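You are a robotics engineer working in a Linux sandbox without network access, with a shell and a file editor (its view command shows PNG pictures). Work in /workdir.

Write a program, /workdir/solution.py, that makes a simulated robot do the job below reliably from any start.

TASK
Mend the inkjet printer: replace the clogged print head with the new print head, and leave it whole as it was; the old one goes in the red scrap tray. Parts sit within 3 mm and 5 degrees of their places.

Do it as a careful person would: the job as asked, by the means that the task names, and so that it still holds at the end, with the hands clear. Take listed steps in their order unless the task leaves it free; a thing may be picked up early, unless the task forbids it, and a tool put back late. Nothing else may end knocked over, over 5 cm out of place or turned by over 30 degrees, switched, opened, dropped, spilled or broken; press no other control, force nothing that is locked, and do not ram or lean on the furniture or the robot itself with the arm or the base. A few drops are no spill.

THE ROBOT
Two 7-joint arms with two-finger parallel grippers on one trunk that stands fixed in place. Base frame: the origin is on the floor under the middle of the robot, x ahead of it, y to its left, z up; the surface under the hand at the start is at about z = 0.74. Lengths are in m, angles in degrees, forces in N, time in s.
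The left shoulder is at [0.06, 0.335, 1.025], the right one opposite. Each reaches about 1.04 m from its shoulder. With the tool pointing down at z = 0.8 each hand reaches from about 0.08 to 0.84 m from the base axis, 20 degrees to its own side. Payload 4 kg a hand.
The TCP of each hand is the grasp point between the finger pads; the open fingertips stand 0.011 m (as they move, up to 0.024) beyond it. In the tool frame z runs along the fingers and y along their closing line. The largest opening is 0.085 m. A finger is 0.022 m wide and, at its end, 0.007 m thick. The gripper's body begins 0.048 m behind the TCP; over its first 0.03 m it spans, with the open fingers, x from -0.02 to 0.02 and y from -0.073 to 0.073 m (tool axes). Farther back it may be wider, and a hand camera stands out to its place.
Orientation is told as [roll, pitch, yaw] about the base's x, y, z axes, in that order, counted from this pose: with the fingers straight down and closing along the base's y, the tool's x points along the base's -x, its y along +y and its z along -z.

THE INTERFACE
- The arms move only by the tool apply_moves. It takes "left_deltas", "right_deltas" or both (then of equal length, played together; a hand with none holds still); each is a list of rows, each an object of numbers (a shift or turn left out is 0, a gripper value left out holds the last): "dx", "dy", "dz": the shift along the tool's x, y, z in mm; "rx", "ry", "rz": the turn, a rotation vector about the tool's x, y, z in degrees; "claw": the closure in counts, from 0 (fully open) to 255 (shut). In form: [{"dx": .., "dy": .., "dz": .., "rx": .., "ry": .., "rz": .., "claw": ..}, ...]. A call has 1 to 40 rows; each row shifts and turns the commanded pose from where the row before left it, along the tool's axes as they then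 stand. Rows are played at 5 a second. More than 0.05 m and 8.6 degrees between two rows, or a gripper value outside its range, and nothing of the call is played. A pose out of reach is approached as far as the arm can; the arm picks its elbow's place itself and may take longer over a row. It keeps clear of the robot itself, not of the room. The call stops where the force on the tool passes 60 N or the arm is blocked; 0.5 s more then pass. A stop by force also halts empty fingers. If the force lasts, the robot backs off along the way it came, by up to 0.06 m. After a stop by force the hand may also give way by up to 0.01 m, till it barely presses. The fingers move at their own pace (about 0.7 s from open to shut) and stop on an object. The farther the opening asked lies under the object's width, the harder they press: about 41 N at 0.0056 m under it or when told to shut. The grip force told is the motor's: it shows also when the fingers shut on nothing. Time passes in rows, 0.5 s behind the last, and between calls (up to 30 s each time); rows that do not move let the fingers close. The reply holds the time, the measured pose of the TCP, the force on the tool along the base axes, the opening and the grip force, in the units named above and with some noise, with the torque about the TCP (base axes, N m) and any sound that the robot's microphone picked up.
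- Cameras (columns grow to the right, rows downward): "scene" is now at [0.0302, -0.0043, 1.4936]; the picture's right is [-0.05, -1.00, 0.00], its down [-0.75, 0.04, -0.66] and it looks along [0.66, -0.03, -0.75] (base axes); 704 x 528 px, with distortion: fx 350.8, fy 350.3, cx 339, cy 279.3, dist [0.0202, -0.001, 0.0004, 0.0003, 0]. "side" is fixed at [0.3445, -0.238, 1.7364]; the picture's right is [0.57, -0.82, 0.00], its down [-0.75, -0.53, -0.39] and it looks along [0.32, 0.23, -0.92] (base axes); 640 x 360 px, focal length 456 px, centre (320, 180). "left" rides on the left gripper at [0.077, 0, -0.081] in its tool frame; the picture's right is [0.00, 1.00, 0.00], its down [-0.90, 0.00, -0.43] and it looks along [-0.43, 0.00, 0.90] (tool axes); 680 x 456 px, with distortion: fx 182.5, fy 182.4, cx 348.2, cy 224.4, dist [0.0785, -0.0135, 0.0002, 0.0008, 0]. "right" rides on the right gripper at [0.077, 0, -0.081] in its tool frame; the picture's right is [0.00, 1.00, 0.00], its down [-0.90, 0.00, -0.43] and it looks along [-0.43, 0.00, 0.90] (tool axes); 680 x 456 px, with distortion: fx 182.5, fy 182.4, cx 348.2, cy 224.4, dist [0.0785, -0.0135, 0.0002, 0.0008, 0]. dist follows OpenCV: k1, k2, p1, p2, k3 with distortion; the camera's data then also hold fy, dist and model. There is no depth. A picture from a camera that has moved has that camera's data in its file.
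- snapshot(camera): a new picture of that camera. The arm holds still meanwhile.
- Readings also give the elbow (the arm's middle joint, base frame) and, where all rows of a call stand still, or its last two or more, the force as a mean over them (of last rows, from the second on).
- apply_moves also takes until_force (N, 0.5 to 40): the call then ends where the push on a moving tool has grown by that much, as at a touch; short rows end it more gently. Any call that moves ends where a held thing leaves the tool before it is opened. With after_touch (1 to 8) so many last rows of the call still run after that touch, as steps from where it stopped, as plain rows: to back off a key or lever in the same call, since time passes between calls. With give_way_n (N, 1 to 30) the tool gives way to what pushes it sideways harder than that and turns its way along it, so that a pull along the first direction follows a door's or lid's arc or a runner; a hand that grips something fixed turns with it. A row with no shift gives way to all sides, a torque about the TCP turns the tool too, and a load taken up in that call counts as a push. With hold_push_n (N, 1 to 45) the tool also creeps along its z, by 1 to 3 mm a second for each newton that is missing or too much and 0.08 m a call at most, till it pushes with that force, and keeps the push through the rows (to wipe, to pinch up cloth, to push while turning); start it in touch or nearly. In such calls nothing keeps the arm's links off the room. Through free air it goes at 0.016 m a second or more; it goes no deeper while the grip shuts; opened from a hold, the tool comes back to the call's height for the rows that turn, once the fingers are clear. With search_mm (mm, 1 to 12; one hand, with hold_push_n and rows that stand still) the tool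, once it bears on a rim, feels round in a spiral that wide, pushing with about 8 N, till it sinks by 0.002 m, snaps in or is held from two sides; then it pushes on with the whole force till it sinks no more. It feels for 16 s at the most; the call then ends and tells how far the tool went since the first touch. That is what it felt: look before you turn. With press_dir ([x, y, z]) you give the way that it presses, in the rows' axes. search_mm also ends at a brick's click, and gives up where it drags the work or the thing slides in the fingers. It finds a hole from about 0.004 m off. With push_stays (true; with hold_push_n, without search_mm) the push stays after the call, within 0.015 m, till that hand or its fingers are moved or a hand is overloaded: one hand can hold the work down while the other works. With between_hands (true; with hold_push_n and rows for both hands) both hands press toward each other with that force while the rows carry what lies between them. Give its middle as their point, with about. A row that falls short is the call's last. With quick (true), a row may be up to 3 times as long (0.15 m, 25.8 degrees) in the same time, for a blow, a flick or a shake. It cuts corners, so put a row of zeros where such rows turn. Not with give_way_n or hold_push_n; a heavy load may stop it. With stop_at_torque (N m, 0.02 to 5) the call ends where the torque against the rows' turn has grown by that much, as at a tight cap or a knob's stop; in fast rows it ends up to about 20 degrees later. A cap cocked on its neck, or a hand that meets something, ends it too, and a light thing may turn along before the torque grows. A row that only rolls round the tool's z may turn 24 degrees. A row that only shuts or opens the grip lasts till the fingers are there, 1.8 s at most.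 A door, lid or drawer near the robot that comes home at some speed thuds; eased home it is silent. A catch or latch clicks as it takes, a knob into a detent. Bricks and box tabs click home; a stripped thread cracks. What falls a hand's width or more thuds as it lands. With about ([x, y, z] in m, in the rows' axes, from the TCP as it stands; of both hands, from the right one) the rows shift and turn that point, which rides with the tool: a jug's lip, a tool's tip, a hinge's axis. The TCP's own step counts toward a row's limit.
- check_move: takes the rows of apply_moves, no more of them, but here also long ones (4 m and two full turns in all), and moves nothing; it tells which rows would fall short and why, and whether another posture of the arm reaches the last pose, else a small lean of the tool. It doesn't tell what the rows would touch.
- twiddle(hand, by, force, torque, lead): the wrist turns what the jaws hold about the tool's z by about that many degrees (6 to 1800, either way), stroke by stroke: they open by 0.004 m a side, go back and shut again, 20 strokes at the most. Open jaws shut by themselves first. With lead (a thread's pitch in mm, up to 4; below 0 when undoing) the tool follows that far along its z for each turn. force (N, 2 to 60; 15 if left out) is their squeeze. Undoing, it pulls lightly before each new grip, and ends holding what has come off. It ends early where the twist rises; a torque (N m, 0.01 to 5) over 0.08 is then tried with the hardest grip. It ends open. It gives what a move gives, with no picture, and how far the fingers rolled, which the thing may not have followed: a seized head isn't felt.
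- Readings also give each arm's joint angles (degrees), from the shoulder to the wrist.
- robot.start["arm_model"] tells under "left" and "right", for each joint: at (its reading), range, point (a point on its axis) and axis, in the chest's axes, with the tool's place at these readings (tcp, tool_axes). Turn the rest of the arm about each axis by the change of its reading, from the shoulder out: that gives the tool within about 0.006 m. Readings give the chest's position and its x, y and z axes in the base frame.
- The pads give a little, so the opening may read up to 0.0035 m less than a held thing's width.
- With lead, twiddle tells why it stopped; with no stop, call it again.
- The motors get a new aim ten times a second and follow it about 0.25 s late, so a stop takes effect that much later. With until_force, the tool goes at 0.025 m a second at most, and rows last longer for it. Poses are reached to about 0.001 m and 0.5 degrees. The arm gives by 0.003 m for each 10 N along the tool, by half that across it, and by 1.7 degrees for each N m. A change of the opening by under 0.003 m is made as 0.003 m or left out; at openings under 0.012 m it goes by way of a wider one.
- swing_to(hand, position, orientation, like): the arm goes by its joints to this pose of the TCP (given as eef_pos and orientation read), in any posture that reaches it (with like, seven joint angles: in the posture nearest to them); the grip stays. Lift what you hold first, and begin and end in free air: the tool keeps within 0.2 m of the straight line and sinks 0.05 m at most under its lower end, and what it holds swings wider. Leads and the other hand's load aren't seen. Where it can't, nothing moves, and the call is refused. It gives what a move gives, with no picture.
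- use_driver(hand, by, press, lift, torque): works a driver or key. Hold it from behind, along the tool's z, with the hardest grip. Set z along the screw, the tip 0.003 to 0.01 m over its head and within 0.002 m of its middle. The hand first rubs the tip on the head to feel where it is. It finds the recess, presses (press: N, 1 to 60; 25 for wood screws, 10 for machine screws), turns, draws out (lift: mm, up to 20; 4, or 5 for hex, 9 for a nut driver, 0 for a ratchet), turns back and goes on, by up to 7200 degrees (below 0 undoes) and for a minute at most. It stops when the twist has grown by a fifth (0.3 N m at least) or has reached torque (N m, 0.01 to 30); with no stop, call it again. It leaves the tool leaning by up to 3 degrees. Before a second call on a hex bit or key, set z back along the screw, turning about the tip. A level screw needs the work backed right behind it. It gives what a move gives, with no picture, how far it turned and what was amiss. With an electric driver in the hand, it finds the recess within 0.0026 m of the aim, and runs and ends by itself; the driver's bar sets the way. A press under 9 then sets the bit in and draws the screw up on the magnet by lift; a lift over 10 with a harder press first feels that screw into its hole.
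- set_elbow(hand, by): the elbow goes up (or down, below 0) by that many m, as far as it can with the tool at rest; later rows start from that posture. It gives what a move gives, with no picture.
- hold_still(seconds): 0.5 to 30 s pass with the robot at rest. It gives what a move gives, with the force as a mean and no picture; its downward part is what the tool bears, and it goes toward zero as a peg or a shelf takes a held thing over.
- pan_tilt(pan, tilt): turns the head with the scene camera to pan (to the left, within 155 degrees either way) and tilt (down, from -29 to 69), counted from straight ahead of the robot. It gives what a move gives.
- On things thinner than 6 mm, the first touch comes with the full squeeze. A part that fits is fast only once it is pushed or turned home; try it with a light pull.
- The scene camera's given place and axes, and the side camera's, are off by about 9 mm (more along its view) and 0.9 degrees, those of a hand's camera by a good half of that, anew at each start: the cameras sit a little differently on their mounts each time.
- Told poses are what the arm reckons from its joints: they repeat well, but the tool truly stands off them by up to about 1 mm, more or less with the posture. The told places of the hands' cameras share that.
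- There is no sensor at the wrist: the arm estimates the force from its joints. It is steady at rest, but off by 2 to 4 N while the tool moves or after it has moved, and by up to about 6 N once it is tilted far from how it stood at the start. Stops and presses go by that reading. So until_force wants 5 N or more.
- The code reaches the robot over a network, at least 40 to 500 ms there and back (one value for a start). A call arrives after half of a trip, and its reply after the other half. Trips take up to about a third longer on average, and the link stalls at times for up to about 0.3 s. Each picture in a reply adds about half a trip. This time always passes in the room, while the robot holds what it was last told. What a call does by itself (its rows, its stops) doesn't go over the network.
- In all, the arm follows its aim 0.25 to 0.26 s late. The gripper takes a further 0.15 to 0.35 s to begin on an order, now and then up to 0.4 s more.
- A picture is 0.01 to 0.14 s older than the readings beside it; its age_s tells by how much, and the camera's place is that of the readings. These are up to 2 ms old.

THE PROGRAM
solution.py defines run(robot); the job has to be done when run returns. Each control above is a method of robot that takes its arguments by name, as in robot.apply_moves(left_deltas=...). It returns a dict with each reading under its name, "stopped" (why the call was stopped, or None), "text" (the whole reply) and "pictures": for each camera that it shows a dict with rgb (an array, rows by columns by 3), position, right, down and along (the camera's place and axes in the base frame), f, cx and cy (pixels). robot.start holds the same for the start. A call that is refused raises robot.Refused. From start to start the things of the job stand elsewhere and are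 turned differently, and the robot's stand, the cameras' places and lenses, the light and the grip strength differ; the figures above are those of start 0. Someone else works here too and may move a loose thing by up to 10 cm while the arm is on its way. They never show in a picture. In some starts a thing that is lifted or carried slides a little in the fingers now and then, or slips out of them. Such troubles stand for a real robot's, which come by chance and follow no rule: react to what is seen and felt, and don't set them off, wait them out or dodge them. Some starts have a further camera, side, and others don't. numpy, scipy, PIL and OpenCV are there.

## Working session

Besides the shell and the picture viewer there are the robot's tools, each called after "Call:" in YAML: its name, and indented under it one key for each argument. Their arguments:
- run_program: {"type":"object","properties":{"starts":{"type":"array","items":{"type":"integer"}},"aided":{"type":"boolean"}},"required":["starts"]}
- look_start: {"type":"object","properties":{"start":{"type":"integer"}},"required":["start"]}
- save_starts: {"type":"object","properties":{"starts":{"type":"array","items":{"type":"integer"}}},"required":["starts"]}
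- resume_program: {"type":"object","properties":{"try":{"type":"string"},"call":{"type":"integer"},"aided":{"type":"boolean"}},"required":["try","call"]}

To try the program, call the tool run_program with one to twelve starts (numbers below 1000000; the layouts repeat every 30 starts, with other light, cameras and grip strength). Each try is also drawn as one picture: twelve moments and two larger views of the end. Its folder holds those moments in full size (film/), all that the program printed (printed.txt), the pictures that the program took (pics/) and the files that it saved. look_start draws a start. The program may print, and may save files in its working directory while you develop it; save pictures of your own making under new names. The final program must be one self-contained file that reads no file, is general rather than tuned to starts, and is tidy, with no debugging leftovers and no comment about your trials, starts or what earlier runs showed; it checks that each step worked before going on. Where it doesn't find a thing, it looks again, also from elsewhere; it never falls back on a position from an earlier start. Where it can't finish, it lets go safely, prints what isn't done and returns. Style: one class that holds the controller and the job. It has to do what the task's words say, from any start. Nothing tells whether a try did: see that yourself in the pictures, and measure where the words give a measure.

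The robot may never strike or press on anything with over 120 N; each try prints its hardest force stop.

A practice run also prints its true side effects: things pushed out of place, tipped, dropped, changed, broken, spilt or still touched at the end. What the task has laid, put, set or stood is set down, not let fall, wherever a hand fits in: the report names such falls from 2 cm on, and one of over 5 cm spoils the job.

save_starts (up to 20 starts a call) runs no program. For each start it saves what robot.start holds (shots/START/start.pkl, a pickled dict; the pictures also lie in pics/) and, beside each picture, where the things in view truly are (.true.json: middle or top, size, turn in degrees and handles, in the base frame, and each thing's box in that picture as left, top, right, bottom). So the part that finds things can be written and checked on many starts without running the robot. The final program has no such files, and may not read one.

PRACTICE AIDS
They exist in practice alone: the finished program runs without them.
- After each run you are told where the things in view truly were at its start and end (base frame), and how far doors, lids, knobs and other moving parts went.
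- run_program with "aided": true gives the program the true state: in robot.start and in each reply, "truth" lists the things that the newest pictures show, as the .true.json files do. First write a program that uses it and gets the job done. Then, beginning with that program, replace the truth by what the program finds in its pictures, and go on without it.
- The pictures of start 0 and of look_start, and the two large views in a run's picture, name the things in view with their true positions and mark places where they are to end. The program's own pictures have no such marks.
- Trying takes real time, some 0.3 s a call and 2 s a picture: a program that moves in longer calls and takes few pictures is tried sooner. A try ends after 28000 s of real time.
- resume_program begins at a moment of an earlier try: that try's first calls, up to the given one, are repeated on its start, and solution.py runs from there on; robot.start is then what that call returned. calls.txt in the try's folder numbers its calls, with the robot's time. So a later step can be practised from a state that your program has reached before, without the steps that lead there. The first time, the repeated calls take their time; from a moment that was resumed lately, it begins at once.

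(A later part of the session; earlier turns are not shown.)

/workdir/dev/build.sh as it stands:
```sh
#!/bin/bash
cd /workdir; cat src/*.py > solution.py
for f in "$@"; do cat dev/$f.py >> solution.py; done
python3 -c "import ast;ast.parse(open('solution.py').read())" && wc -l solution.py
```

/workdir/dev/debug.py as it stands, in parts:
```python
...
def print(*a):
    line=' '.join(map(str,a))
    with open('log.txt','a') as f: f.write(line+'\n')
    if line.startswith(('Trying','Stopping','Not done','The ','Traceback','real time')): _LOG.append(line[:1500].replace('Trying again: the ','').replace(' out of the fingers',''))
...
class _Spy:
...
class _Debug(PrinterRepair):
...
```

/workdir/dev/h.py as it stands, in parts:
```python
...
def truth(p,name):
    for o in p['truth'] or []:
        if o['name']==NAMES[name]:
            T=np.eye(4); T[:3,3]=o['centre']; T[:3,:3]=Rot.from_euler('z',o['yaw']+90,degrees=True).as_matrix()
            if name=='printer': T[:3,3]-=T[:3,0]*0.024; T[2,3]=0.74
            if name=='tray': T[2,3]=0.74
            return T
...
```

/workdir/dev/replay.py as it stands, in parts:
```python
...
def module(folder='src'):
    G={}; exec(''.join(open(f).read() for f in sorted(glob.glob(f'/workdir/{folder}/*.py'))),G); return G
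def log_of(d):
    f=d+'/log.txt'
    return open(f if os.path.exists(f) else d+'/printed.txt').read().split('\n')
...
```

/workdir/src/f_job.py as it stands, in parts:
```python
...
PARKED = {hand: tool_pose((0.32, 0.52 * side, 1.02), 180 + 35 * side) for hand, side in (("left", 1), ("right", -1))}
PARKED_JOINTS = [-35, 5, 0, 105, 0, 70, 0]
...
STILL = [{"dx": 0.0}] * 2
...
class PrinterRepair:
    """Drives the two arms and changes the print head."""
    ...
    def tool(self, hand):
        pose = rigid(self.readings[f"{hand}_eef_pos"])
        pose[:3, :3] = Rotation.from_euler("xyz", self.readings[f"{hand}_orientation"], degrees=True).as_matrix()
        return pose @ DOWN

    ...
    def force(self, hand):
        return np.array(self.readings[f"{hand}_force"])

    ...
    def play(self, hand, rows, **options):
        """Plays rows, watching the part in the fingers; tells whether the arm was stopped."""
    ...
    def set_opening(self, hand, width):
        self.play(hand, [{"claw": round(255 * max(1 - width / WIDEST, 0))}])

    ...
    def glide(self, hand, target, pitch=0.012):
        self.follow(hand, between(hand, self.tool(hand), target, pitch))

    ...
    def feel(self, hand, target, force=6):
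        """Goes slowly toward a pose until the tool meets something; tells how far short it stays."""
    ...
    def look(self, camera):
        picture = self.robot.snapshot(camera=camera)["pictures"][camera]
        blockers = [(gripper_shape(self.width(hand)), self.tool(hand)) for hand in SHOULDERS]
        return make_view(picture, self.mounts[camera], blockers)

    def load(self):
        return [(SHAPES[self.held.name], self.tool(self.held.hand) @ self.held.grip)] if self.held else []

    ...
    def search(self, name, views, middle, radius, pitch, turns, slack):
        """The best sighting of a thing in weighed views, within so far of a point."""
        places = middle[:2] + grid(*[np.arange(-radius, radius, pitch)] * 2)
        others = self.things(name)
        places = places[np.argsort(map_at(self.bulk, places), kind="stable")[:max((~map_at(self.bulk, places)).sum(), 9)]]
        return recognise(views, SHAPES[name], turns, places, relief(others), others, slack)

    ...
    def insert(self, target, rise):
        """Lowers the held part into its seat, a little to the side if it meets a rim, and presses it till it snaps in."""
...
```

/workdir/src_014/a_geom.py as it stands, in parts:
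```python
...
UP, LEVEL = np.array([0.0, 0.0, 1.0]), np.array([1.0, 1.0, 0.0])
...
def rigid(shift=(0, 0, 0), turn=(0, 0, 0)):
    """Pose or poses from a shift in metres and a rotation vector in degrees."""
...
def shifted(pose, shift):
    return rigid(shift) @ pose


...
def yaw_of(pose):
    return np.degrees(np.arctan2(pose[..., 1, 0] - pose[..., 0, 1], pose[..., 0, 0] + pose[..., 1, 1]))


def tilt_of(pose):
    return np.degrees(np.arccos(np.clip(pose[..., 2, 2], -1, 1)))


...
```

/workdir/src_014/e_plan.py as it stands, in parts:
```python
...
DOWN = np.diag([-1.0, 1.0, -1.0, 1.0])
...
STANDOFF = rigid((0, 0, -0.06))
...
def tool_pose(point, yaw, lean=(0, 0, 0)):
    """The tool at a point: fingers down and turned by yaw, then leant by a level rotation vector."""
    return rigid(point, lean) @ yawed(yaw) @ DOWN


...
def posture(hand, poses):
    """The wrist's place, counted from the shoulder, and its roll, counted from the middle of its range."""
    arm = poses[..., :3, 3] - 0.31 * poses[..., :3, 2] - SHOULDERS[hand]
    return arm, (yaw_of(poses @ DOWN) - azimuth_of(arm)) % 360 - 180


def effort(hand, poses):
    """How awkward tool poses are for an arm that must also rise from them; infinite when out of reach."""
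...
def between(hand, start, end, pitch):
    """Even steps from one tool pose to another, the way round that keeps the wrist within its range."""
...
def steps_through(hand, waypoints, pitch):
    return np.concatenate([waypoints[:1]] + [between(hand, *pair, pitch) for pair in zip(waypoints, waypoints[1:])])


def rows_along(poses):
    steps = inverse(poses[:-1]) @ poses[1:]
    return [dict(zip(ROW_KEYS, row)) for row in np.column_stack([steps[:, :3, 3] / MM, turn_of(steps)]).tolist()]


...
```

View /workdir/pics/m.png

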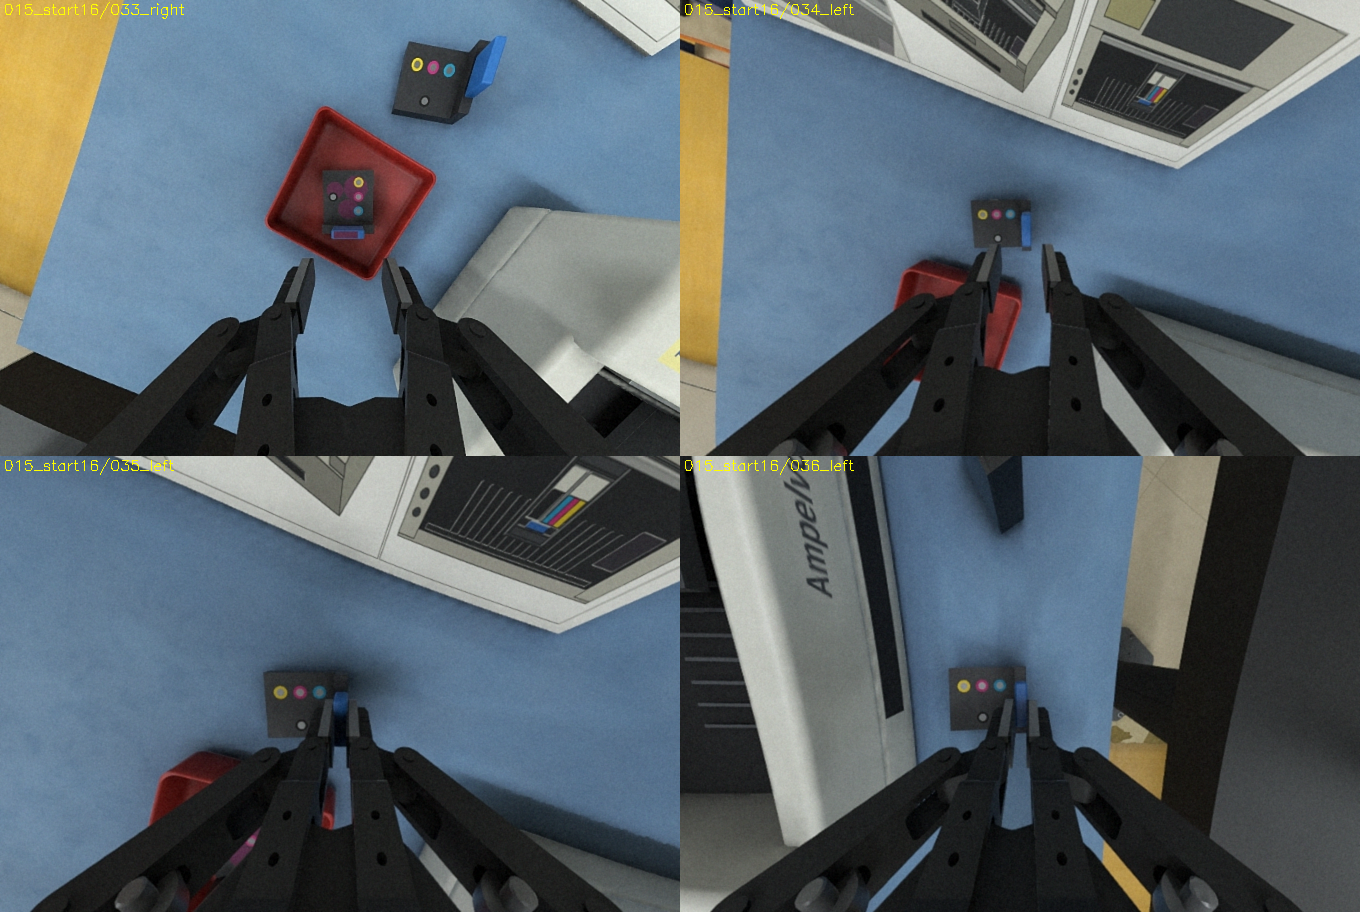

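```bash
cd /workdir; cat > dev/e8.py <<'E'


def run(robot):
    import pickle,time
    job=PrinterRepair(robot)
    for hand, pose in PARKED.items():
        job.readings = robot.swing_to(hand=hand, position=pose[:3, 3].tolist(), orientation=[0, 0, float(yaw_of(pose @ DOWN))], like=PARKED_JOINTS)
    rng=np.random.default_rng(int(time.time()*1000)%2**31); out=[]; t0=time.time()
    while len(out)<700 and time.time()-t0<600:
        hand=rng.choice(['left','right']); s=1 if hand=='left' else -1
        a=rng.uniform(0,2*np.pi); lean=rng.choice([0,15,30,45,45,60])*np.array([np.cos(a),np.sin(a),0])
        T=tool_pose((rng.uniform(0.22,0.8),s*rng.uniform(-0.4,0.5),rng.uniform(0.77,0.86)),rng.uniform(0,360),lean)
        if effort(hand,T)==np.inf: continue
        H=job.tool(hand); A=T@STANDOFF; B=shifted(A,(0.95-A[2,3])*UP)
        p=between(hand,H,B,0.03); p=p[np.linspace(0,len(p)-1,15).astype(int)]
        path=np.concatenate([[H],p,[A,T,A],p[::-1],[H]])
        try: txt=robot.check_move(**{hand+'_deltas':rows_along(path)})['text']
        except robot.Refused as e: txt='REFUSED '+str(e)
        out.append((hand,T,txt))
    pickle.dump((out,robot.start['arm_model']),open('reach.pkl','wb')); print(len(out),sum('fall short' in o[2] for o in out),sum('REFUSED' in o[2] for o in out))
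E
dev/build.sh e8
```

```text
1380 solution.py
```

Call:
run_program:
  starts: [0,1,2,3,4,5]
  aided: true

```text
start 0: the program ran to its end; ended at 237 s after 702 calls; force stops 0; side effects: none; picture: runs/016_start0/film.png
truly, at the start (base frame, m): new print head middle [0.768, 0.072, 0.765], turned -1.0 degrees; black ink cartridge middle [0.671, -0.224, 0.85], turned -90.0 degrees; colour ink cartridge middle [0.671, -0.251, 0.85], turned -90.0 degrees; clogged print head middle [0.666, -0.24, 0.835], turned -90.0 degrees; scrap tray top [0.62, 0.055, 0.744], turned -90.0 degrees; red scrap tray middle [0.62, 0.055, 0.755], turned -90.0 degrees; inkjet printer middle [0.69, -0.24, 0.802], turned -90.0 degrees; key cap middle [0.573, -0.661, 0.746], turned -116.0 degrees; key cap middle [0.632, -0.662, 0.746], turned -125.0 degrees
truly, at the end (base frame, m): new print head middle [0.768, 0.072, 0.765], turned -1.0 degrees; black ink cartridge middle [0.671, -0.224, 0.85], turned -90.0 degrees; colour ink cartridge middle [0.671, -0.251, 0.85], turned -90.0 degrees; clogged print head middle [0.666, -0.24, 0.835], turned -90.0 degrees; scrap tray top [0.62, 0.055, 0.744], turned -90.0 degrees; key cap middle [0.573, -0.661, 0.746], turned -116.0 degrees; key cap middle [0.577, -0.713, 0.746], turned -79.0 degrees; key cap middle [0.632, -0.662, 0.746], turned -125.0 degrees
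700 15 0

start 1: the program ran to its end; ended at 135 s after 702 calls; force stops 0; side effects: none; picture: runs/016_start1/film.png
truly, at the start (base frame, m): new print head middle [0.696, 0.09, 0.765], turned -49.0 degrees; black ink cartridge middle [0.621, -0.174, 0.85], turned -90.0 degrees; colour ink cartridge middle [0.621, -0.201, 0.85], turned -90.0 degrees; clogged print head middle [0.616, -0.19, 0.835], turned -90.0 degrees; scrap tray top [0.57, 0.105, 0.744], turned -90.0 degrees; red scrap tray middle [0.57, 0.105, 0.755], turned -90.0 degrees; inkjet printer middle [0.64, -0.19, 0.802], turned -90.0 degrees
truly, at the end (base frame, m): new print head middle [0.696, 0.09, 0.765], turned -49.0 degrees; black ink cartridge middle [0.621, -0.174, 0.85], turned -90.0 degrees; colour ink cartridge middle [0.621, -0.201, 0.85], turned -90.0 degrees; clogged print head middle [0.616, -0.19, 0.835], turned -90.0 degrees; scrap tray top [0.57, 0.105, 0.744], turned -90.0 degrees; key cap middle [0.523, -0.611, 0.746], turned -116.0 degrees; key cap middle [0.527, -0.663, 0.746], turned -79.0 degrees; key cap middle [0.582, -0.612, 0.746], turned -125.0 degrees; key cap middle [0.578, -0.665, 0.746], turned -107.0 degrees; key cap middle [0.633, -0.612, 0.746], turned -59.0 degrees; key cap middle [0.632, -0.666, 0.746], turned -59.0 degrees
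700 21 0

start 2: the program ran to its end; ended at 231 s after 702 calls; force stops 0; side effects: none; picture: runs/016_start2/film.png
truly, at the start (base frame, m): new print head middle [0.73, 0.071, 0.765], turned -154.0 degrees; black ink cartridge middle [0.621, -0.224, 0.85], turned -90.0 degrees; colour ink cartridge middle [0.621, -0.251, 0.85], turned -90.0 degrees; clogged print head middle [0.616, -0.24, 0.835], turned -90.0 degrees; scrap tray top [0.57, 0.055, 0.744], turned -90.0 degrees; inkjet printer middle [0.64, -0.24, 0.802], turned -90.0 degrees; key cap middle [0.523, -0.662, 0.746], turned -116.0 degrees; red scrap tray middle [0.57, 0.055, 0.755], turned -90.0 degrees; key cap middle [0.582, -0.662, 0.746], turned -125.0 degrees; key cap middle [0.632, -0.662, 0.746], turned -59.0 degrees; key cap middle [0.527, -0.713, 0.746], turned -79.0 degrees; key cap middle [0.578, -0.715, 0.746], turned -107.0 degrees; key cap middle [0.632, -0.717, 0.746], turned -59.0 degrees
truly, at the end (base frame, m): new print head middle [0.73, 0.071, 0.765], turned -154.0 degrees; black ink cartridge middle [0.621, -0.224, 0.85], turned -90.0 degrees; colour ink cartridge middle [0.621, -0.251, 0.85], turned -90.0 degrees; clogged print head middle [0.616, -0.24, 0.835], turned -90.0 degrees; scrap tray top [0.57, 0.055, 0.744], turned -90.0 degrees; key cap middle [0.523, -0.662, 0.746], turned -116.0 degrees; key cap middle [0.527, -0.713, 0.746], turned -79.0 degrees; key cap middle [0.582, -0.662, 0.746], turned -125.0 degrees; key cap middle [0.578, -0.715, 0.746], turned -107.0 degrees; key cap middle [0.632, -0.662, 0.746], turned -59.0 degrees
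700 18 0

start 3: the program ran to its end; ended at 73 s after 702 calls; force stops 0; side effects: none; picture: runs/016_start3/film.png
truly, at the start (base frame, m): new print head middle [0.756, 0.075, 0.765], turned -109.0 degrees; black ink cartridge middle [0.621, -0.174, 0.85], turned -90.0 degrees; colour ink cartridge middle [0.621, -0.201, 0.85], turned -90.0 degrees; clogged print head middle [0.616, -0.19, 0.835], turned -90.0 degrees; scrap tray top [0.57, 0.105, 0.744], turned -90.0 degrees; red scrap tray middle [0.57, 0.105, 0.755], turned -90.0 degrees; inkjet printer middle [0.64, -0.19, 0.802], turned -90.0 degrees; key cap middle [0.523, -0.611, 0.746], turned -116.0 degrees; key cap middle [0.582, -0.612, 0.746], turned -125.0 degrees; key cap middle [0.633, -0.612, 0.746], turned -59.0 degrees; key cap middle [0.527, -0.663, 0.746], turned -79.0 degrees; key cap middle [0.578, -0.665, 0.746], turned -107.0 degrees; key cap middle [0.632, -0.666, 0.746], turned -59.0 degrees
truly, at the end (base frame, m): new print head middle [0.756, 0.075, 0.765], turned -109.0 degrees; black ink cartridge middle [0.621, -0.174, 0.85], turned -90.0 degrees; colour ink cartridge middle [0.621, -0.201, 0.85], turned -90.0 degrees; clogged print head middle [0.616, -0.19, 0.835], turned -90.0 degrees; scrap tray top [0.57, 0.105, 0.744], turned -90.0 degrees; key cap middle [0.523, -0.611, 0.746], turned -116.0 degrees; key cap middle [0.527, -0.663, 0.746], turned -79.0 degrees; key cap middle [0.582, -0.612, 0.746], turned -125.0 degrees; key cap middle [0.578, -0.665, 0.746], turned -107.0 degrees; key cap middle [0.633, -0.612, 0.746], turned -59.0 degrees; key cap middle [0.632, -0.666, 0.746], turned -59.0 degrees
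700 15 0

start 4: the program ran to its end; ended at 93 s after 702 calls; force stops 0; side effects: none; picture: runs/016_start4/film.png
truly, at the start (base frame, m): new print head middle [0.71, 0.175, 0.765], turned -101.0 degrees; black ink cartridge middle [0.621, -0.124, 0.85], turned -90.0 degrees; colour ink cartridge middle [0.621, -0.151, 0.85], turned -90.0 degrees; clogged print head middle [0.616, -0.14, 0.835], turned -90.0 degrees; scrap tray top [0.57, 0.155, 0.744], turned -90.0 degrees; red scrap tray middle [0.57, 0.155, 0.755], turned -90.0 degrees; inkjet printer middle [0.64, -0.14, 0.802], turned -90.0 degrees
truly, at the end (base frame, m): new print head middle [0.71, 0.175, 0.765], turned -101.0 degrees; black ink cartridge middle [0.621, -0.124, 0.85], turned -90.0 degrees; colour ink cartridge middle [0.621, -0.151, 0.85], turned -90.0 degrees; clogged print head middle [0.616, -0.14, 0.835], turned -90.0 degrees; scrap tray top [0.57, 0.155, 0.744], turned -90.0 degrees; key cap middle [0.523, -0.561, 0.746], turned -116.0 degrees; key cap middle [0.527, -0.613, 0.746], turned -79.0 degrees; key cap middle [0.582, -0.562, 0.746], turned -125.0 degrees; key cap middle [0.578, -0.615, 0.746], turned -107.0 degrees; key cap middle [0.633, -0.562, 0.746], turned -59.0 degrees; key cap middle [0.632, -0.616, 0.746], turned -59.0 degrees
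700 20 0

start 5: the program ran to its end; ended at 190 s after 702 calls; force stops 0; side effects: none; picture: runs/016_start5/film.png
truly, at the start (base frame, m): new print head middle [0.757, 0.181, 0.765], turned 16.0 degrees; black ink cartridge middle [0.671, -0.074, 0.85], turned -90.0 degrees; colour ink cartridge middle [0.671, -0.101, 0.85], turned -90.0 degrees; clogged print head middle [0.666, -0.09, 0.835], turned -90.0 degrees; scrap tray top [0.62, 0.205, 0.744], turned -90.0 degrees; inkjet printer middle [0.69, -0.09, 0.802], turned -90.0 degrees; red scrap tray middle [0.62, 0.205, 0.755], turned -90.0 degrees; key cap middle [0.573, -0.512, 0.746], turned -116.0 degrees
truly, at the end (base frame, m): new print head middle [0.757, 0.181, 0.765], turned 16.0 degrees; black ink cartridge middle [0.671, -0.074, 0.85], turned -90.0 degrees; colour ink cartridge middle [0.671, -0.101, 0.85], turned -90.0 degrees; clogged print head middle [0.666, -0.09, 0.835], turned -90.0 degrees; scrap tray top [0.62, 0.205, 0.744], turned -90.0 degrees; key cap middle [0.573, -0.512, 0.746], turned -116.0 degrees; key cap middle [0.577, -0.563, 0.746], turned -79.0 degrees; key cap middle [0.628, -0.565, 0.746], turned -107.0 degrees; key cap middle [0.632, -0.512, 0.746], turned -125.0 degrees
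700 20 0
```

```bash
cd /workdir; cat > dev/t22.py <<'E'
from replay import *
G=module(); globals().update({k:v for k,v in G.items() if k[0]!='_'})
D=[o for f in glob.glob('/workdir/runs/016*/reach.pkl') for o in load(f)[0]]
rows=[]
for hand,T,txt in D:
    s=1 if hand=='left' else -1; w=(T[:3,3]-0.31*T[:3,2]); arm,roll=posture(hand,T)
    bad='fall short' in txt
    why=re.search(r'\(row \d+: ([^;]*); short by (\S+) m',txt)
    rows.append((bad,T[0,3],s*T[1,3],w[0],s*w[1],w[2],np.linalg.norm(arm),roll,tilt_of(T@DOWN),effort(hand,T),why[1][:40] if why else '',why[2] if why else '',re.search(r'short: row ([\d, ]*)',txt)[1][:14] if bad else ''))
for r in sorted([r for r in rows if r[0]],key=lambda r:(r[10],r[4])): print('tcp %.2f %.2f wrist %.2f %.2f %.2f reach %.2f roll %.0f lean %.0f eff %.1f'%r[1:10],*r[10:])
A=np.array([r[:10] for r in rows],float); np.save('/workdir/dev/reach.npy',A)
E
python3 dev/t22.py
```

```text
tcp 0.32 -0.23 wrist 0.10 -0.07 0.96 reach 0.41 roll -76 lean 60 eff 4.6 joint 3, 7 at its end (1 is at the shoul 0.117 16, 17, 18, 19
tcp 0.64 0.02 wrist 0.55 -0.18 0.99 reach 0.71 roll -4 lean 45 eff 5.3 joint 4 at its end (1 is at the shoulder 0.006 15, 19 
tcp 0.27 -0.15 wrist 0.04 -0.01 1.01 reach 0.35 roll -101 lean 60 eff 4.9 joint 4 at its end (1 is at the shoulder 0.009 9, 10, 15, 16,
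tcp 0.27 -0.13 wrist 0.03 -0.01 0.94 reach 0.36 roll 132 lean 60 eff 5.7 joint 4 at its end (1 is at the shoulder 0.046 10, 11, 15, 16
tcp 0.24 -0.17 wrist 0.04 0.01 0.93 reach 0.34 roll 42 lean 60 eff 4.5 joint 4 at its end (1 is at the shoulder 0.045 9, 10, 11, 12,
tcp 0.31 -0.11 wrist 0.08 0.03 0.96 reach 0.31 roll 53 lean 60 eff 4.5 joint 4 at its end (1 is at the shoulder 0.01 9, 10, 11, 12,
tcp 0.73 0.42 wrist 0.74 0.49 1.08 reach 0.70 roll 35 lean 15 eff 2.4 joint 4 at its end (1 is at the shoulder 0.006 15, 19 
tcp 0.65 0.08 wrist 0.60 -0.13 1.00 reach 0.71 roll -9 lean 45 eff 5.3 joint 4, 6 at its end (1 is at the shoul 0.007 15, 20 
tcp 0.28 -0.23 wrist 0.19 -0.35 1.05 reach 0.70 roll -33 lean 30 eff 3.9 joint 6 at its end (1 is at the shoulder 0.009 15, 19 
tcp 0.28 -0.25 wrist 0.34 -0.30 1.08 reach 0.70 roll -115 lean 15 eff 3.5 joint 6 at its end (1 is at the shoulder 0.006 15, 19 
tcp 0.36 -0.22 wrist 0.42 -0.27 1.09 reach 0.71 roll -56 lean 15 eff 3.4 joint 6 at its end (1 is at the shoulder 0.016 15, 16, 19 
tcp 0.45 -0.12 wrist 0.40 -0.27 1.04 reach 0.70 roll -24 lean 30 eff 3.7 joint 6 at its end (1 is at the shoulder 0.007 15, 19 
tcp 0.46 -0.11 wrist 0.44 -0.26 1.04 reach 0.70 roll 18 lean 30 eff 4.2 joint 6 at its end (1 is at the shoulder 0.018 15, 16, 19 
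tcp 0.42 -0.16 wrist 0.46 -0.23 1.11 reach 0.70 roll 67 lean 15 eff 3.0 joint 6 at its end (1 is at the shoulder 0.004 15, 19 
tcp 0.34 -0.20 wrist 0.49 -0.22 1.09 reach 0.71 roll -60 lean 30 eff 4.5 joint 6 at its end (1 is at the shoulder 0.017 15, 16, 19 
tcp 0.47 -0.14 wrist 0.50 -0.21 1.08 reach 0.71 roll 40 lean 15 eff 3.2 joint 6 at its end (1 is at the shoulder 0.015 15, 16, 19 
tcp 0.55 -0.06 wrist 0.59 -0.13 1.07 reach 0.70 roll -49 lean 15 eff 3.2 joint 6 at its end (1 is at the shoulder 0.017 15, 16, 19 
tcp 0.45 -0.13 wrist 0.60 -0.10 1.06 reach 0.70 roll -101 lean 30 eff 4.4 joint 6 at its end (1 is at the shoulder 0.011 15, 19 
tcp 0.42 -0.17 wrist 0.62 -0.08 1.06 reach 0.70 roll 20 lean 45 eff 5.3 joint 6 at its end (1 is at the shoulder 0.006 19 
tcp 0.50 -0.10 wrist 0.65 -0.05 1.06 reach 0.70 roll -7 lean 30 eff 4.1 joint 6 at its end (1 is at the shoulder 0.012 15, 16, 19 
tcp 0.65 0.19 wrist 0.73 0.18 1.11 reach 0.70 roll -78 lean 15 eff 3.0 joint 6 at its end (1 is at the shoulder 0.007 15, 19 
tcp 0.67 0.21 wrist 0.75 0.23 1.09 reach 0.70 roll 3 lean 15 eff 2.8 joint 6 at its end (1 is at the shoulder 0.007 15, 19 
tcp 0.68 0.24 wrist 0.76 0.24 1.08 reach 0.71 roll 73 lean 15 eff 3.5 joint 6 at its end (1 is at the shoulder 0.022 15, 16, 19 
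tcp 0.62 0.18 wrist 0.76 0.26 1.08 reach 0.70 roll -129 lean 30 eff 5.5 joint 6 at its end (1 is at the shoulder 0.022 15, 16, 19, 20
tcp 0.64 0.18 wrist 0.76 0.27 1.07 reach 0.71 roll 135 lean 30 eff 5.9 joint 6 at its end (1 is at the shoulder 0.021 15, 16, 19, 20
tcp 0.64 0.09 wrist 0.76 0.27 1.06 reach 0.71 roll -88 lean 45 eff 5.7 joint 6 at its end (1 is at the shoulder 0.008 15, 19 
tcp 0.66 0.47 wrist 0.77 0.27 1.04 reach 0.71 roll 59 lean 45 eff 5.7 joint 6 at its end (1 is at the shoulder 0.014 15, 16, 19 
tcp 0.67 0.34 wrist 0.75 0.32 1.07 reach 0.69 roll 115 lean 15 eff 3.3 joint 6 at its end (1 is at the shoulder 0.009 15, 19 
tcp 0.63 0.44 wrist 0.75 0.34 1.04 reach 0.69 roll 122 lean 30 eff 4.4 joint 6 at its end (1 is at the shoulder 0.012 15, 19 
tcp 0.66 0.45 wrist 0.74 0.46 1.11 reach 0.70 roll -0 lean 15 eff 3.1 joint 6 at its end (1 is at the shoulder 0.012 15, 19 
tcp 0.33 -0.39 wrist 0.06 -0.37 0.98 reach 0.71 roll 3 lean 60 eff 6.0 the arm would meet the other arm 0.028 14, 15, 16, 17
tcp 0.28 -0.38 wrist 0.06 -0.37 1.00 reach 0.71 roll 72 lean 45 eff 3.9 the arm would meet the other arm 0.054 14, 15, 16, 17
tcp 0.33 -0.35 wrist 0.06 -0.37 0.99 reach 0.70 roll -87 lean 60 eff 6.1 the arm would meet the other arm 0.017 14, 15, 16, 17
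tcp 0.38 -0.29 wrist 0.17 -0.36 0.99 reach 0.70 roll 83 lean 45 eff 4.3 the arm would meet the other arm 0.064 15, 16, 17, 18
tcp 0.34 -0.39 wrist 0.07 -0.35 1.00 reach 0.69 roll 91 lean 60 eff 5.2 the arm would meet the other arm 0.019 14, 15, 16, 17
tcp 0.23 -0.34 wrist 0.01 -0.35 1.00 reach 0.69 roll -108 lean 45 eff 3.9 the arm would meet the other arm 0.018 14, 15, 16, 17
tcp 0.22 -0.31 wrist 0.15 -0.35 1.15 reach 0.70 roll 41 lean 15 eff 2.6 the arm would meet the other arm 0.059 15, 16, 17, 18
tcp 0.22 -0.26 wrist 0.09 -0.35 1.09 reach 0.69 roll -88 lean 30 eff 3.2 the arm would meet the other arm 0.034 14, 15, 16, 17
tcp 0.28 -0.25 wrist 0.09 -0.34 1.00 reach 0.68 roll -126 lean 45 eff 4.6 the arm would meet the other arm 0.035 14, 15, 16, 17
tcp 0.22 -0.38 wrist 0.15 -0.34 1.12 reach 0.69 roll 1 lean 15 eff 1.7 the arm would meet the other arm 0.048 15, 16, 17, 18
tcp 0.31 -0.33 wrist 0.09 -0.34 1.02 reach 0.68 roll 67 lean 45 eff 2.6 the arm would meet the other arm 0.086 15, 16, 17, 18
tcp 0.28 -0.36 wrist 0.07 -0.34 1.05 reach 0.67 roll -3 lean 45 eff 2.5 the arm would meet the other arm 0.086 15, 16, 17, 18
tcp 0.34 -0.20 wrist 0.16 -0.33 1.04 reach 0.67 roll -87 lean 45 eff 4.0 the arm would meet the other arm 0.05 15, 16, 17, 18
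tcp 0.24 -0.30 wrist 0.16 -0.33 1.09 reach 0.67 roll 37 lean 15 eff 1.0 the arm would meet the other arm 0.037 15, 16, 17, 18
tcp 0.32 -0.25 wrist 0.12 -0.33 1.05 reach 0.66 roll -57 lean 45 eff 3.2 the arm would meet the other arm 0.009 14, 15, 16, 17
tcp 0.29 -0.35 wrist 0.14 -0.32 1.10 reach 0.67 roll 99 lean 30 eff 1.7 the arm would meet the other arm 0.047 15, 16, 17, 18
tcp 0.42 -0.34 wrist 0.20 -0.32 1.05 reach 0.67 roll 16 lean 45 eff 2.5 the arm would meet the other arm 0.007 16, 18 
tcp 0.37 -0.22 wrist 0.18 -0.32 1.05 reach 0.67 roll -4 lean 45 eff 3.3 the arm would meet the other arm 0.015 15, 16, 17, 18
tcp 0.27 -0.24 wrist 0.06 -0.32 1.04 reach 0.65 roll -24 lean 45 eff 3.5 the arm would meet the other arm 0.018 14, 15, 16, 17
tcp 0.28 -0.19 wrist 0.10 -0.32 1.06 reach 0.65 roll -118 lean 45 eff 4.7 the arm would meet the other arm 0.065 15, 16, 17, 18
tcp 0.22 -0.30 wrist 0.14 -0.32 1.14 reach 0.67 roll -77 lean 15 eff 0.8 the arm would meet the other arm 0.039 15, 16, 17, 18
tcp 0.26 -0.39 wrist 0.13 -0.31 1.09 reach 0.66 roll 12 lean 30 eff 1.3 the arm would meet the other arm 0.033 15, 16, 17, 18
tcp 0.40 -0.31 wrist 0.13 -0.31 0.99 reach 0.65 roll 130 lean 60 eff 5.6 the arm would meet the other arm 0.044 15, 16, 17, 18
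tcp 0.46 -0.29 wrist 0.20 -0.30 0.98 reach 0.65 roll 120 lean 60 eff 5.3 the arm would meet the other arm 0.004 15, 16, 17, 18
tcp 0.28 -0.30 wrist 0.06 -0.30 1.01 reach 0.64 roll 13 lean 45 eff 2.5 the arm would meet the other arm 0.026 14, 15, 16, 17
tcp 0.22 -0.34 wrist 0.07 -0.30 1.09 reach 0.64 roll -77 lean 30 eff 1.5 the arm would meet the other arm 0.053 15, 16, 17, 18
tcp 0.36 -0.39 wrist 0.16 -0.30 1.08 reach 0.64 roll 125 lean 45 eff 3.5 the arm would meet the other arm 0.061 17, 18 
tcp 0.29 -0.31 wrist 0.07 -0.29 1.02 reach 0.63 roll 42 lean 45 eff 2.5 the arm would meet the other arm 0.037 15, 16, 17, 18
tcp 0.25 -0.23 wrist 0.11 -0.29 1.07 reach 0.62 roll 4 lean 30 eff 1.8 the arm would meet the other arm 0.035 15, 16, 17, 18
tcp 0.36 -0.36 wrist 0.10 -0.28 0.94 reach 0.63 roll 101 lean 60 eff 4.9 the arm would meet the other arm 0.032 15, 16, 17, 18
tcp 0.35 -0.32 wrist 0.08 -0.28 0.93 reach 0.63 roll -89 lean 60 eff 4.7 the arm would meet the other arm 0.039 15, 16, 17, 18
tcp 0.29 -0.27 wrist 0.14 -0.28 1.05 reach 0.62 roll 79 lean 30 eff 1.5 the arm would meet the other arm 0.014 15, 16, 17, 18
tcp 0.24 -0.28 wrist 0.16 -0.28 1.13 reach 0.63 roll -84 lean 15 eff 0.8 the arm would meet the other arm 0.03 15, 16, 18, 19
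tcp 0.27 -0.23 wrist 0.13 -0.28 1.09 reach 0.62 roll 63 lean 30 eff 1.8 the arm would meet the other arm 0.02 15, 16, 17, 18
tcp 0.42 -0.31 wrist 0.15 -0.28 0.94 reach 0.63 roll 11 lean 60 eff 4.5 the arm would meet the other arm 0.01 15, 16, 17, 18
tcp 0.27 -0.30 wrist 0.06 -0.28 1.00 reach 0.61 roll 71 lean 45 eff 2.6 the arm would meet the other arm 0.029 15, 16, 17, 18
tcp 0.36 -0.21 wrist 0.15 -0.27 1.04 reach 0.61 roll 117 lean 45 eff 3.6 the arm would meet the other arm 0.048 16, 17, 18, 19
tcp 0.27 -0.18 wrist 0.15 -0.27 1.11 reach 0.62 roll 25 lean 30 eff 2.3 the arm would meet the other arm 0.011 15, 16, 19 
tcp 0.30 -0.34 wrist 0.10 -0.27 1.01 reach 0.60 roll -111 lean 45 eff 3.1 the arm would meet the other arm 0.047 15, 16, 17, 18
tcp 0.30 -0.22 wrist 0.09 -0.26 1.02 reach 0.60 roll -8 lean 45 eff 2.9 the arm would meet the other arm 0.015 15, 16, 17, 18
tcp 0.29 -0.16 wrist 0.05 -0.26 0.96 reach 0.60 roll 33 lean 60 eff 5.9 the arm would meet the other arm 0.018 15, 16, 17, 18
tcp 0.39 -0.17 wrist 0.13 -0.26 1.01 reach 0.60 roll 52 lean 60 eff 5.3 the arm would meet the other arm 0.016 15, 16, 17, 18
tcp 0.23 -0.37 wrist 0.13 -0.26 1.06 reach 0.60 roll -74 lean 30 eff 1.5 the arm would meet the other arm 0.084 15, 16, 17, 18
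tcp 0.32 -0.10 wrist 0.16 -0.25 0.99 reach 0.60 roll 116 lean 45 eff 4.7 the arm would meet the other arm 0.066 16, 17, 18, 19
tcp 0.25 -0.32 wrist -0.01 -0.25 0.98 reach 0.59 roll -114 lean 60 eff 5.2 the arm would meet the other arm 0.052 15, 16, 17, 18
tcp 0.34 -0.14 wrist 0.15 -0.25 1.01 reach 0.59 roll 139 lean 45 eff 4.9 the arm would meet the other arm 0.053 16, 17, 18, 19
tcp 0.35 -0.38 wrist 0.11 -0.24 0.95 reach 0.59 roll -63 lean 60 eff 4.5 the arm would meet the other arm 0.075 16 
tcp 0.27 -0.27 wrist 0.06 -0.24 1.03 reach 0.58 roll 53 lean 45 eff 2.5 the arm would meet the other arm 0.042 15, 16, 17, 18
tcp 0.31 -0.25 wrist 0.09 -0.24 1.02 reach 0.58 roll 86 lean 45 eff 2.7 the arm would meet the other arm 0.008 15, 16, 17, 18
tcp 0.23 -0.32 wrist 0.10 -0.24 1.11 reach 0.58 roll 46 lean 30 eff 1.3 the arm would meet the other arm 0.015 15, 16, 17, 18
tcp 0.31 -0.37 wrist 0.13 -0.24 1.06 reach 0.58 roll -91 lean 45 eff 2.7 the arm would meet the other arm 0.003 15, 19 
tcp 0.33 -0.26 wrist 0.06 -0.24 1.01 reach 0.57 roll 44 lean 60 eff 4.5 the arm would meet the other arm 0.008 15, 16, 17, 18
tcp 0.22 -0.25 wrist 0.07 -0.24 1.04 reach 0.57 roll 107 lean 30 eff 1.9 the arm would meet the other arm 0.004 15, 16, 17, 18
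tcp 0.30 -0.34 wrist 0.06 -0.23 0.93 reach 0.58 roll -10 lean 60 eff 4.5 the arm would meet the other arm 0.006 14, 15, 16, 17
tcp 0.29 -0.30 wrist 0.09 -0.23 1.00 reach 0.57 roll 65 lean 45 eff 2.5 the arm would meet the other arm 0.063 16, 17, 18, 19
tcp 0.31 -0.31 wrist 0.06 -0.23 1.01 reach 0.56 roll -77 lean 60 eff 4.6 the arm would meet the other arm 0.042 15, 16, 17, 18
tcp 0.31 -0.09 wrist 0.08 -0.22 0.97 reach 0.56 roll 31 lean 60 eff 6.0 the arm would meet the other arm 0.086 16, 17, 18, 19
tcp 0.25 -0.22 wrist 0.03 -0.21 1.01 reach 0.55 roll -5 lean 45 eff 2.5 the arm would meet the other arm 0.019 15, 16, 17, 18
tcp 0.30 -0.25 wrist 0.04 -0.20 1.00 reach 0.53 roll 7 lean 60 eff 4.5 the arm would meet the other arm 0.018 15, 16, 18, 19
tcp 0.23 -0.37 wrist 0.12 -0.18 1.00 reach 0.52 roll -2 lean 45 eff 2.5 the arm would meet the other arm 0.006 15, 16, 17, 18
tcp 0.31 -0.35 wrist 0.05 -0.27 0.98 reach 0.61 roll 136 lean 60 eff 5.9 the arm would meet the robot's body 0.053 13, 14, 15, 16
tcp 0.25 -0.12 wrist -0.02 -0.11 0.97 reach 0.45 roll -102 lean 60 eff 5.3 the arm would meet the robot's body 0.058 13, 14, 15, 16
tcp 0.26 -0.28 wrist 0.13 -0.11 1.07 reach 0.45 roll 112 lean 45 eff 3.1 the arm would meet the robot's body 0.036 16, 17, 18, 19
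tcp 0.30 -0.05 wrist 0.08 -0.10 0.99 reach 0.44 roll -126 lean 45 eff 3.9 the arm would meet the robot's body 0.045 17, 18 
tcp 0.22 -0.06 wrist -0.04 -0.10 0.94 reach 0.46 roll -24 lean 60 eff 5.8 the arm would meet the robot's body 0.022 12, 13, 14, 15
tcp 0.30 -0.08 wrist 0.03 -0.08 0.99 reach 0.42 roll 31 lean 60 eff 4.8 the arm would meet the robot's body 0.028 14, 15, 16, 17
tcp 0.30 -0.14 wrist 0.04 -0.08 1.00 reach 0.42 roll 64 lean 60 eff 4.5 the arm would meet the robot's body 0.008 14, 15, 16, 17
tcp 0.40 -0.17 wrist 0.20 -0.08 1.05 reach 0.44 roll 121 lean 45 eff 3.3 the arm would meet the robot's body 0.056 17, 18 
tcp 0.39 -0.01 wrist 0.17 -0.05 1.05 reach 0.40 roll -124 lean 45 eff 3.4 the arm would meet the robot's body 0.009 17 
tcp 0.38 -0.23 wrist 0.19 -0.04 0.94 reach 0.41 roll -17 lean 60 eff 4.5 the arm would meet the robot's body 0.037 14, 15, 16, 17
tcp 0.36 -0.13 wrist 0.16 -0.03 1.03 reach 0.38 roll -113 lean 45 eff 3.1 the arm would meet the robot's body 0.059 16, 17, 18, 19
tcp 0.25 0.02 wrist 0.03 -0.02 1.07 reach 0.35 roll -1 lean 45 eff 3.1 the arm would meet the robot's body 0.007 14, 15, 16, 17
tcp 0.34 0.05 wrist 0.08 -0.01 0.99 reach 0.34 roll 116 lean 60 eff 5.7 the arm would meet the robot's body 0.044 16, 17, 18 
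tcp 0.32 -0.17 wrist 0.11 -0.01 0.98 reach 0.35 roll 85 lean 60 eff 4.7 the arm would meet the robot's body 0.056 16 
tcp 0.27 0.08 wrist 0.01 0.01 0.98 reach 0.33 roll 93 lean 60 eff 6.1 the arm would meet the robot's body 0.049 15, 16, 17, 18
tcp 0.48 -0.02 wrist 0.26 0.02 1.00 reach 0.38 roll -133 lean 45 eff 3.8 the arm would meet the robot's body 0.011 16, 17, 18 
tcp 0.25 0.07 wrist -0.02 0.02 0.93 reach 0.33 roll 68 lean 60 eff 6.0 the arm would meet the robot's body 0.006 14, 15, 16, 17
tcp 0.25 0.05 wrist 0.03 0.03 1.00 reach 0.31 roll 84 lean 45 eff 3.1 the arm would meet the robot's body 0.028 15, 16, 17, 18
tcp 0.27 -0.05 wrist 0.07 0.03 1.03 reach 0.30 roll -115 lean 45 eff 3.2 the arm would meet the robot's body 0.058 17, 18 
```

```bash
cd /workdir; grep -n -A3 'look 019' runs/015_start2/log.txt | cut -c1-200; grep -B2 'look 019' runs/015_start2/log.txt | cut -c1-200; sed -n 88,100p runs/015_start2/calls.txt; cat dev/e7.py | head -30; cat dev/e6.py | head -30
```

```text
100:    look 019_right
101-    sighting e 0.68 c 0.79 o 0.55 m 2.57 SURE p[540.2, -381.5, 803.6] yaw -5.6 tilt 90.0
102-    twin merit 2.56
103-    sighting e 0.66 c 0.79 o 0.62 m 2.69 SURE p[539.8, -382.2, 804.9] yaw -7.0 tilt 86.9
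    look 018_right
      #95 apply r 18 t 247.0 [0.5405, -0.381, 0.9031] [0.0, 0.1, -80.5] F [-0.1, 0.2, 0.6] w 0.0851 j [-39, 46, -59, 90, 41, 69, 71]   
    look 019_right
88 229.0 s check_move
89 236.3 s apply_moves
90 236.5 s snapshot
91 237.2 s check_move
92 241.6 s apply_moves
93 241.9 s snapshot
94 242.6 s check_move
95 247.0 s apply_moves
96 247.3 s snapshot
97 266.2 s apply_moves
98 266.7 s check_move
99 273.3 s apply_moves
100 276.4 s apply_moves
import numpy as np, cv2, pickle
from scipy.spatial.transform import Rotation as Rot
DOWN = np.diag([-1.0, 1.0, -1.0])
def spin(deg): return Rot.from_euler('z', deg, degrees=True).as_matrix()
def tool(yaw, rx=0., ry=0.): return spin(yaw) @ Rot.from_rotvec([rx, ry, 0], degrees=True).as_matrix() @ DOWN
def split(R):
    M = R @ DOWN; q = Rot.from_matrix(M).as_quat(); yaw = np.degrees(2*np.arctan2(q[2], q[3]))
    return np.r_[yaw, Rot.from_matrix(spin(-yaw) @ M).as_rotvec(degrees=True)[:2]]
UP=np.array([0,0,1.])
NAMES=dict(colour='colour ink cartridge',black='black ink cartridge',old='clogged print head',new='new print head',tray='red scrap tray',printer='inkjet printer')
class Job:
    def __init__(s, robot):
        s.r=robot; s.last=robot.start; s.truth={}; s.n=0; s.note(robot.start); s.aim={h:s.pose(h) for h in ('left','right')}
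    def note(s, rep):
        if 'left_eef_pos' in rep: s.last=rep
        for o in rep.get('truth') or []: s.truth[o['name']]=o
        return rep
    def T(s,n): return s.truth[NAMES[n]]
    def pt(s,n,tag=''):
        o=s.T(n); print('   TRUE',tag,n,o['centre'],o['yaw'],o['tilt'])
    def pose(s,h): return np.array(s.last[h+'_eef_pos']), Rot.from_euler('xyz',s.last[h+'_orientation'],degrees=True).as_matrix()@DOWN
    def rows(s,h,pts,step,turn=8.):
        p,R=s.aim[h]; a=split(R); sg=1 if h=='right' else -1
        j7=s.last[h+'_joint angles'][6]; sh=np.array([0.06,-0.335*sg,1.025]); out=[]
        az=lambda p,R: np.degrees(np.arctan2(*(p-0.31*R[:,2]-sh)[1::-1]))
        for q,Q in pts:
            q=np.array(q,float); Q=R if Q is None else Q; b=split(Q)
            d=(b[0]-a[0]+180)%360-180; j=j7+sg*(d-(az(q,Q)-az(p,R)))
            if abs(j)>180 and abs(d)>20: d-=sg*360*np.sign(j); j-=360*np.sign(j)
            b[0]=a[0]+d; j7=j
import numpy as np, cv2, pickle
from scipy.spatial.transform import Rotation as Rot
DOWN = np.diag([-1.0, 1.0, -1.0])
def spin(deg): return Rot.from_euler('z', deg, degrees=True).as_matrix()
def tool(yaw, rx=0., ry=0.): return spin(yaw) @ Rot.from_rotvec([rx, ry, 0], degrees=True).as_matrix() @ DOWN
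def split(R):
    M = R @ DOWN; q = Rot.from_matrix(M).as_quat(); yaw = np.degrees(2*np.arctan2(q[2], q[3]))
    return np.r_[yaw, Rot.from_matrix(spin(-yaw) @ M).as_rotvec(degrees=True)[:2]]
UP=np.array([0,0,1.])
NAMES=dict(colour='colour ink cartridge',black='black ink cartridge',old='clogged print head',new='new print head',tray='red scrap tray',printer='inkjet printer')
class Job:
    def __init__(s, robot):
        s.r=robot; s.last=robot.start; s.truth={}; s.n=0; s.note(robot.start); s.aim={h:s.pose(h) for h in ('left','right')}
    def note(s, rep):
        if 'left_eef_pos' in rep: s.last=rep
        for o in rep.get('truth') or []: s.truth[o['name']]=o
        return rep
    def T(s,n): return s.truth[NAMES[n]]
    def pt(s,n,tag=''):
        o=s.T(n); print('   TRUE',tag,n,o['centre'],o['yaw'],o['tilt'])
    def pose(s,h): return np.array(s.last[h+'_eef_pos']), Rot.from_euler('xyz',s.last[h+'_orientation'],degrees=True).as_matrix()@DOWN
    def rows(s,h,pts,step,turn=8.):
        p,R=s.aim[h]; a=split(R); sg=1 if h=='right' else -1
        j7=s.last[h+'_joint angles'][6]; sh=np.array([0.06,-0.335*sg,1.025]); out=[]
        az=lambda p,R: np.degrees(np.arctan2(*(p-0.31*R[:,2]-sh)[1::-1]))
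        for q,Q in pts:
            q=np.array(q,float); Q=R if Q is None else Q; b=split(Q)
            d=(b[0]-a[0]+180)%360-180; j=j7+sg*(d-(az(q,Q)-az(p,R)))
            if abs(j)>180 and abs(d)>20: d-=sg*360*np.sign(j); j-=360*np.sign(j)
            b[0]=a[0]+d; j7=j
```

```bash
cd /workdir; cat > dev/e9.py <<'E'


def run(robot):
    spy=_Spy(robot); job=_Debug(spy)
    job.places['printer']=rigid((0.5732,-0.2514,0.74),(0,0,1.2))
    def tell():
        job.look('right'); o=spy.truth['colour ink cartridge']; _bi.print(o['centre'],o['yaw'],o['tilt'],job.force('right'),job.tool('right')[:3,3].round(4))
        return np.array(o['centre'])
    c=tell(); job.set_opening('right',0)
    for push,way in ((6,(0.005,0.02,0)),(15,(0.005,0.02,0)),(6,(0.0,-0.015,0))):
        T=tool_pose((c[0],c[1],0.819+0.024),-90)
        job.glide('right',shifted(T,0.04*UP)); job.feel('right',shifted(T,-0.01*UP)); tell()
        job.play('right',STILL*2,hold_push_n=push)
        t=job.tool('right')
        job.play('right',rows_along(steps_through('right',[t,shifted(t,way)],0.003))+STILL,hold_push_n=push); tell()
        job.glide('right',shifted(job.tool('right'),0.04*UP)); c=tell()
E
dev/build.sh debug e9
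```

```text
1462 solution.py
```

Call:
resume_program:
  try: "015_start2"
  call: 96
  aided: true

```text
start 2: the program ran to its end; ended at 290 s after 29 calls; force stops 0; side effects: none; picture: runs/017_start2/film.png
truly, at the start (base frame, m): new print head middle [0.73, 0.071, 0.765], turned -154.0 degrees; black ink cartridge middle [0.621, -0.224, 0.85], turned -90.0 degrees; colour ink cartridge middle [0.621, -0.251, 0.85], turned -90.0 degrees; clogged print head middle [0.616, -0.24, 0.835], turned -90.0 degrees; scrap tray top [0.57, 0.055, 0.744], turned -90.0 degrees; inkjet printer middle [0.64, -0.24, 0.802], turned -90.0 degrees; key cap middle [0.523, -0.662, 0.746], turned -116.0 degrees; red scrap tray middle [0.57, 0.055, 0.755], turned -90.0 degrees; key cap middle [0.582, -0.662, 0.746], turned -125.0 degrees; key cap middle [0.632, -0.662, 0.746], turned -59.0 degrees; key cap middle [0.527, -0.713, 0.746], turned -79.0 degrees; key cap middle [0.578, -0.715, 0.746], turned -107.0 degrees; key cap middle [0.632, -0.717, 0.746], turned -59.0 degrees
truly, at the end (base frame, m): new print head middle [0.73, 0.071, 0.765], turned -154.0 degrees; black ink cartridge middle [0.578, -0.235, 0.85], turned -89.0 degrees; colour ink cartridge middle [0.546, -0.372, 0.803], turned -3.0 degrees; clogged print head middle [0.573, -0.251, 0.835], turned -89.0 degrees; scrap tray top [0.57, 0.055, 0.744], turned -90.0 degrees; inkjet printer middle [0.597, -0.251, 0.802], turned -89.0 degrees; key cap middle [0.523, -0.662, 0.746], turned -116.0 degrees; key cap middle [0.582, -0.662, 0.746], turned -125.0 degrees; key cap middle [0.632, -0.662, 0.746], turned -59.0 degrees; key cap middle [0.527, -0.713, 0.746], turned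 -79.0 degrees; key cap middle [0.578, -0.715, 0.746], turned -107.0 degrees; key cap middle [0.632, -0.717, 0.746], turned -59.0 degrees
[0.54, -0.382, 0.803] -3.0 90 [-0.2  0.3  0.6] [ 0.5405 -0.381   0.9034]
[0.54, -0.382, 0.803] -84.0 90 [0.7 0.7 0.9] [ 0.5404 -0.3822  0.8425]
[0.542, -0.374, 0.803] 84.0 90 [-0.4 -2.4  6.1] [ 0.5446 -0.3621  0.8424]
[0.542, -0.374, 0.803] -11.0 90 [-0.4  0.5  0.8] [ 0.544  -0.3614  0.8808]
[0.542, -0.373, 0.803] 49.0 90 [-0.8 -0.3  1.9] [ 0.5424 -0.3739  0.8424]
[0.546, -0.363, 0.803] 83.0 90 [-1.5 -5.1 15.1] [ 0.5483 -0.3577  0.8425]
[0.546, -0.363, 0.803] -3.0 90 [ 0.4 -0.1  0.6] [ 0.5472 -0.3539  0.8746]
[0.546, -0.363, 0.803] -8.0 90 [ 0.9 -0.5  0.2] [ 0.5461 -0.3633  0.8426]
[0.546, -0.372, 0.803] -83.0 90 [-0.6  1.4  6.8] [ 0.5461 -0.3769  0.8424]
[0.546, -0.372, 0.803] -3.0 90 [-0.4  0.1  1.2] [ 0.5456 -0.3782  0.8794]
```

```bash
cd /workdir; python3 - <<'E'
import sys; sys.path.insert(0,'dev')
from replay import *
for d in sorted(glob.glob('/workdir/runs/01[0-5]*')):
    L=log_of(d); last=''; t0=None
    for i,l in enumerate(L):
        if l.startswith(('PUT','PICK')): last=l[:28]
        if 'slipped' in l and l.startswith('Trying'):
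            h=[x for x in L[i:i+3] if x.startswith('HUNT')]; f=[x for x in L[i:i+150] if x.startswith('  found')]
            print(d[14:],'|',last,'|',h[0][5:].replace('array','') if h else '', '|',f[0][8:100] if f else '')
E
```

```text
012_start0 | PUT colour cartridge table | ('colour cartridge', ([ 0.40672193, -0.41465643,  0.77522486])) | colour cartridge: p[591.4, -335.0, 814.7] yaw -135.8 tilt 89.9 ERR [-1.6, -1.0, -0.3] dyaw 1
014_start1 | PUT black cartridge printer | ('black cartridge', ([ 0.40114664, -0.22562194,  0.83155367])) | black cartridge: p[396.5, -248.8, 765.9] yaw 68.5 tilt 0.3 ERR [0.5, -0.8, -0.1] dyaw 0.5 (t
014_start10 | PUT colour cartridge printer | ('colour cartridge', ([ 0.40993312, -0.34158406,  0.83212527])) | colour cartridge: p[403.2, -357.9, 764.7] yaw 55.3 tilt 0.2 ERR [1.2, 0.1, -1.3] dyaw 0.3 (t
014_start12 | PUT black cartridge printer | ('black cartridge', ([ 0.38588707, -0.20470645,  0.83222415])) | black cartridge: p[381.5, -216.1, 765.3] yaw 73.0 tilt 0.0 ERR [0.5, -1.1, -0.7] dyaw 0.0 (t
014_start14 | PUT black cartridge table | ('black cartridge', ([ 0.37036605, -0.23509305,  0.78114056])) | black cartridge: p[370.3, -222.0, 765.5] yaw 113.2 tilt 0.1 ERR [-0.7, 0.0, -0.5] dyaw 0.2 (
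014_start3 | PUT colour cartridge table | ('colour cartridge', ([ 0.41002651, -0.26296779,  0.84112307])) | 
015_start16 | PUT black cartridge printer | ('black cartridge', ([ 0.38546397, -0.22886757,  0.80813423])) | black cartridge: p[380.8, -237.3, 765.1] yaw -152.0 tilt 0.0 ERR [0.8, 0.7, -0.9] dyaw 0.0 (
015_start3 | PUT new head printer | ('new head', ([0.62039465, 0.04608967, 0.80180141])) | new head: p[664.0, 51.3, 777.9] yaw -2.5 tilt 36.7 ERR [-1.0, 0.3, -1.1] dyaw 0.5 (true tilt
```

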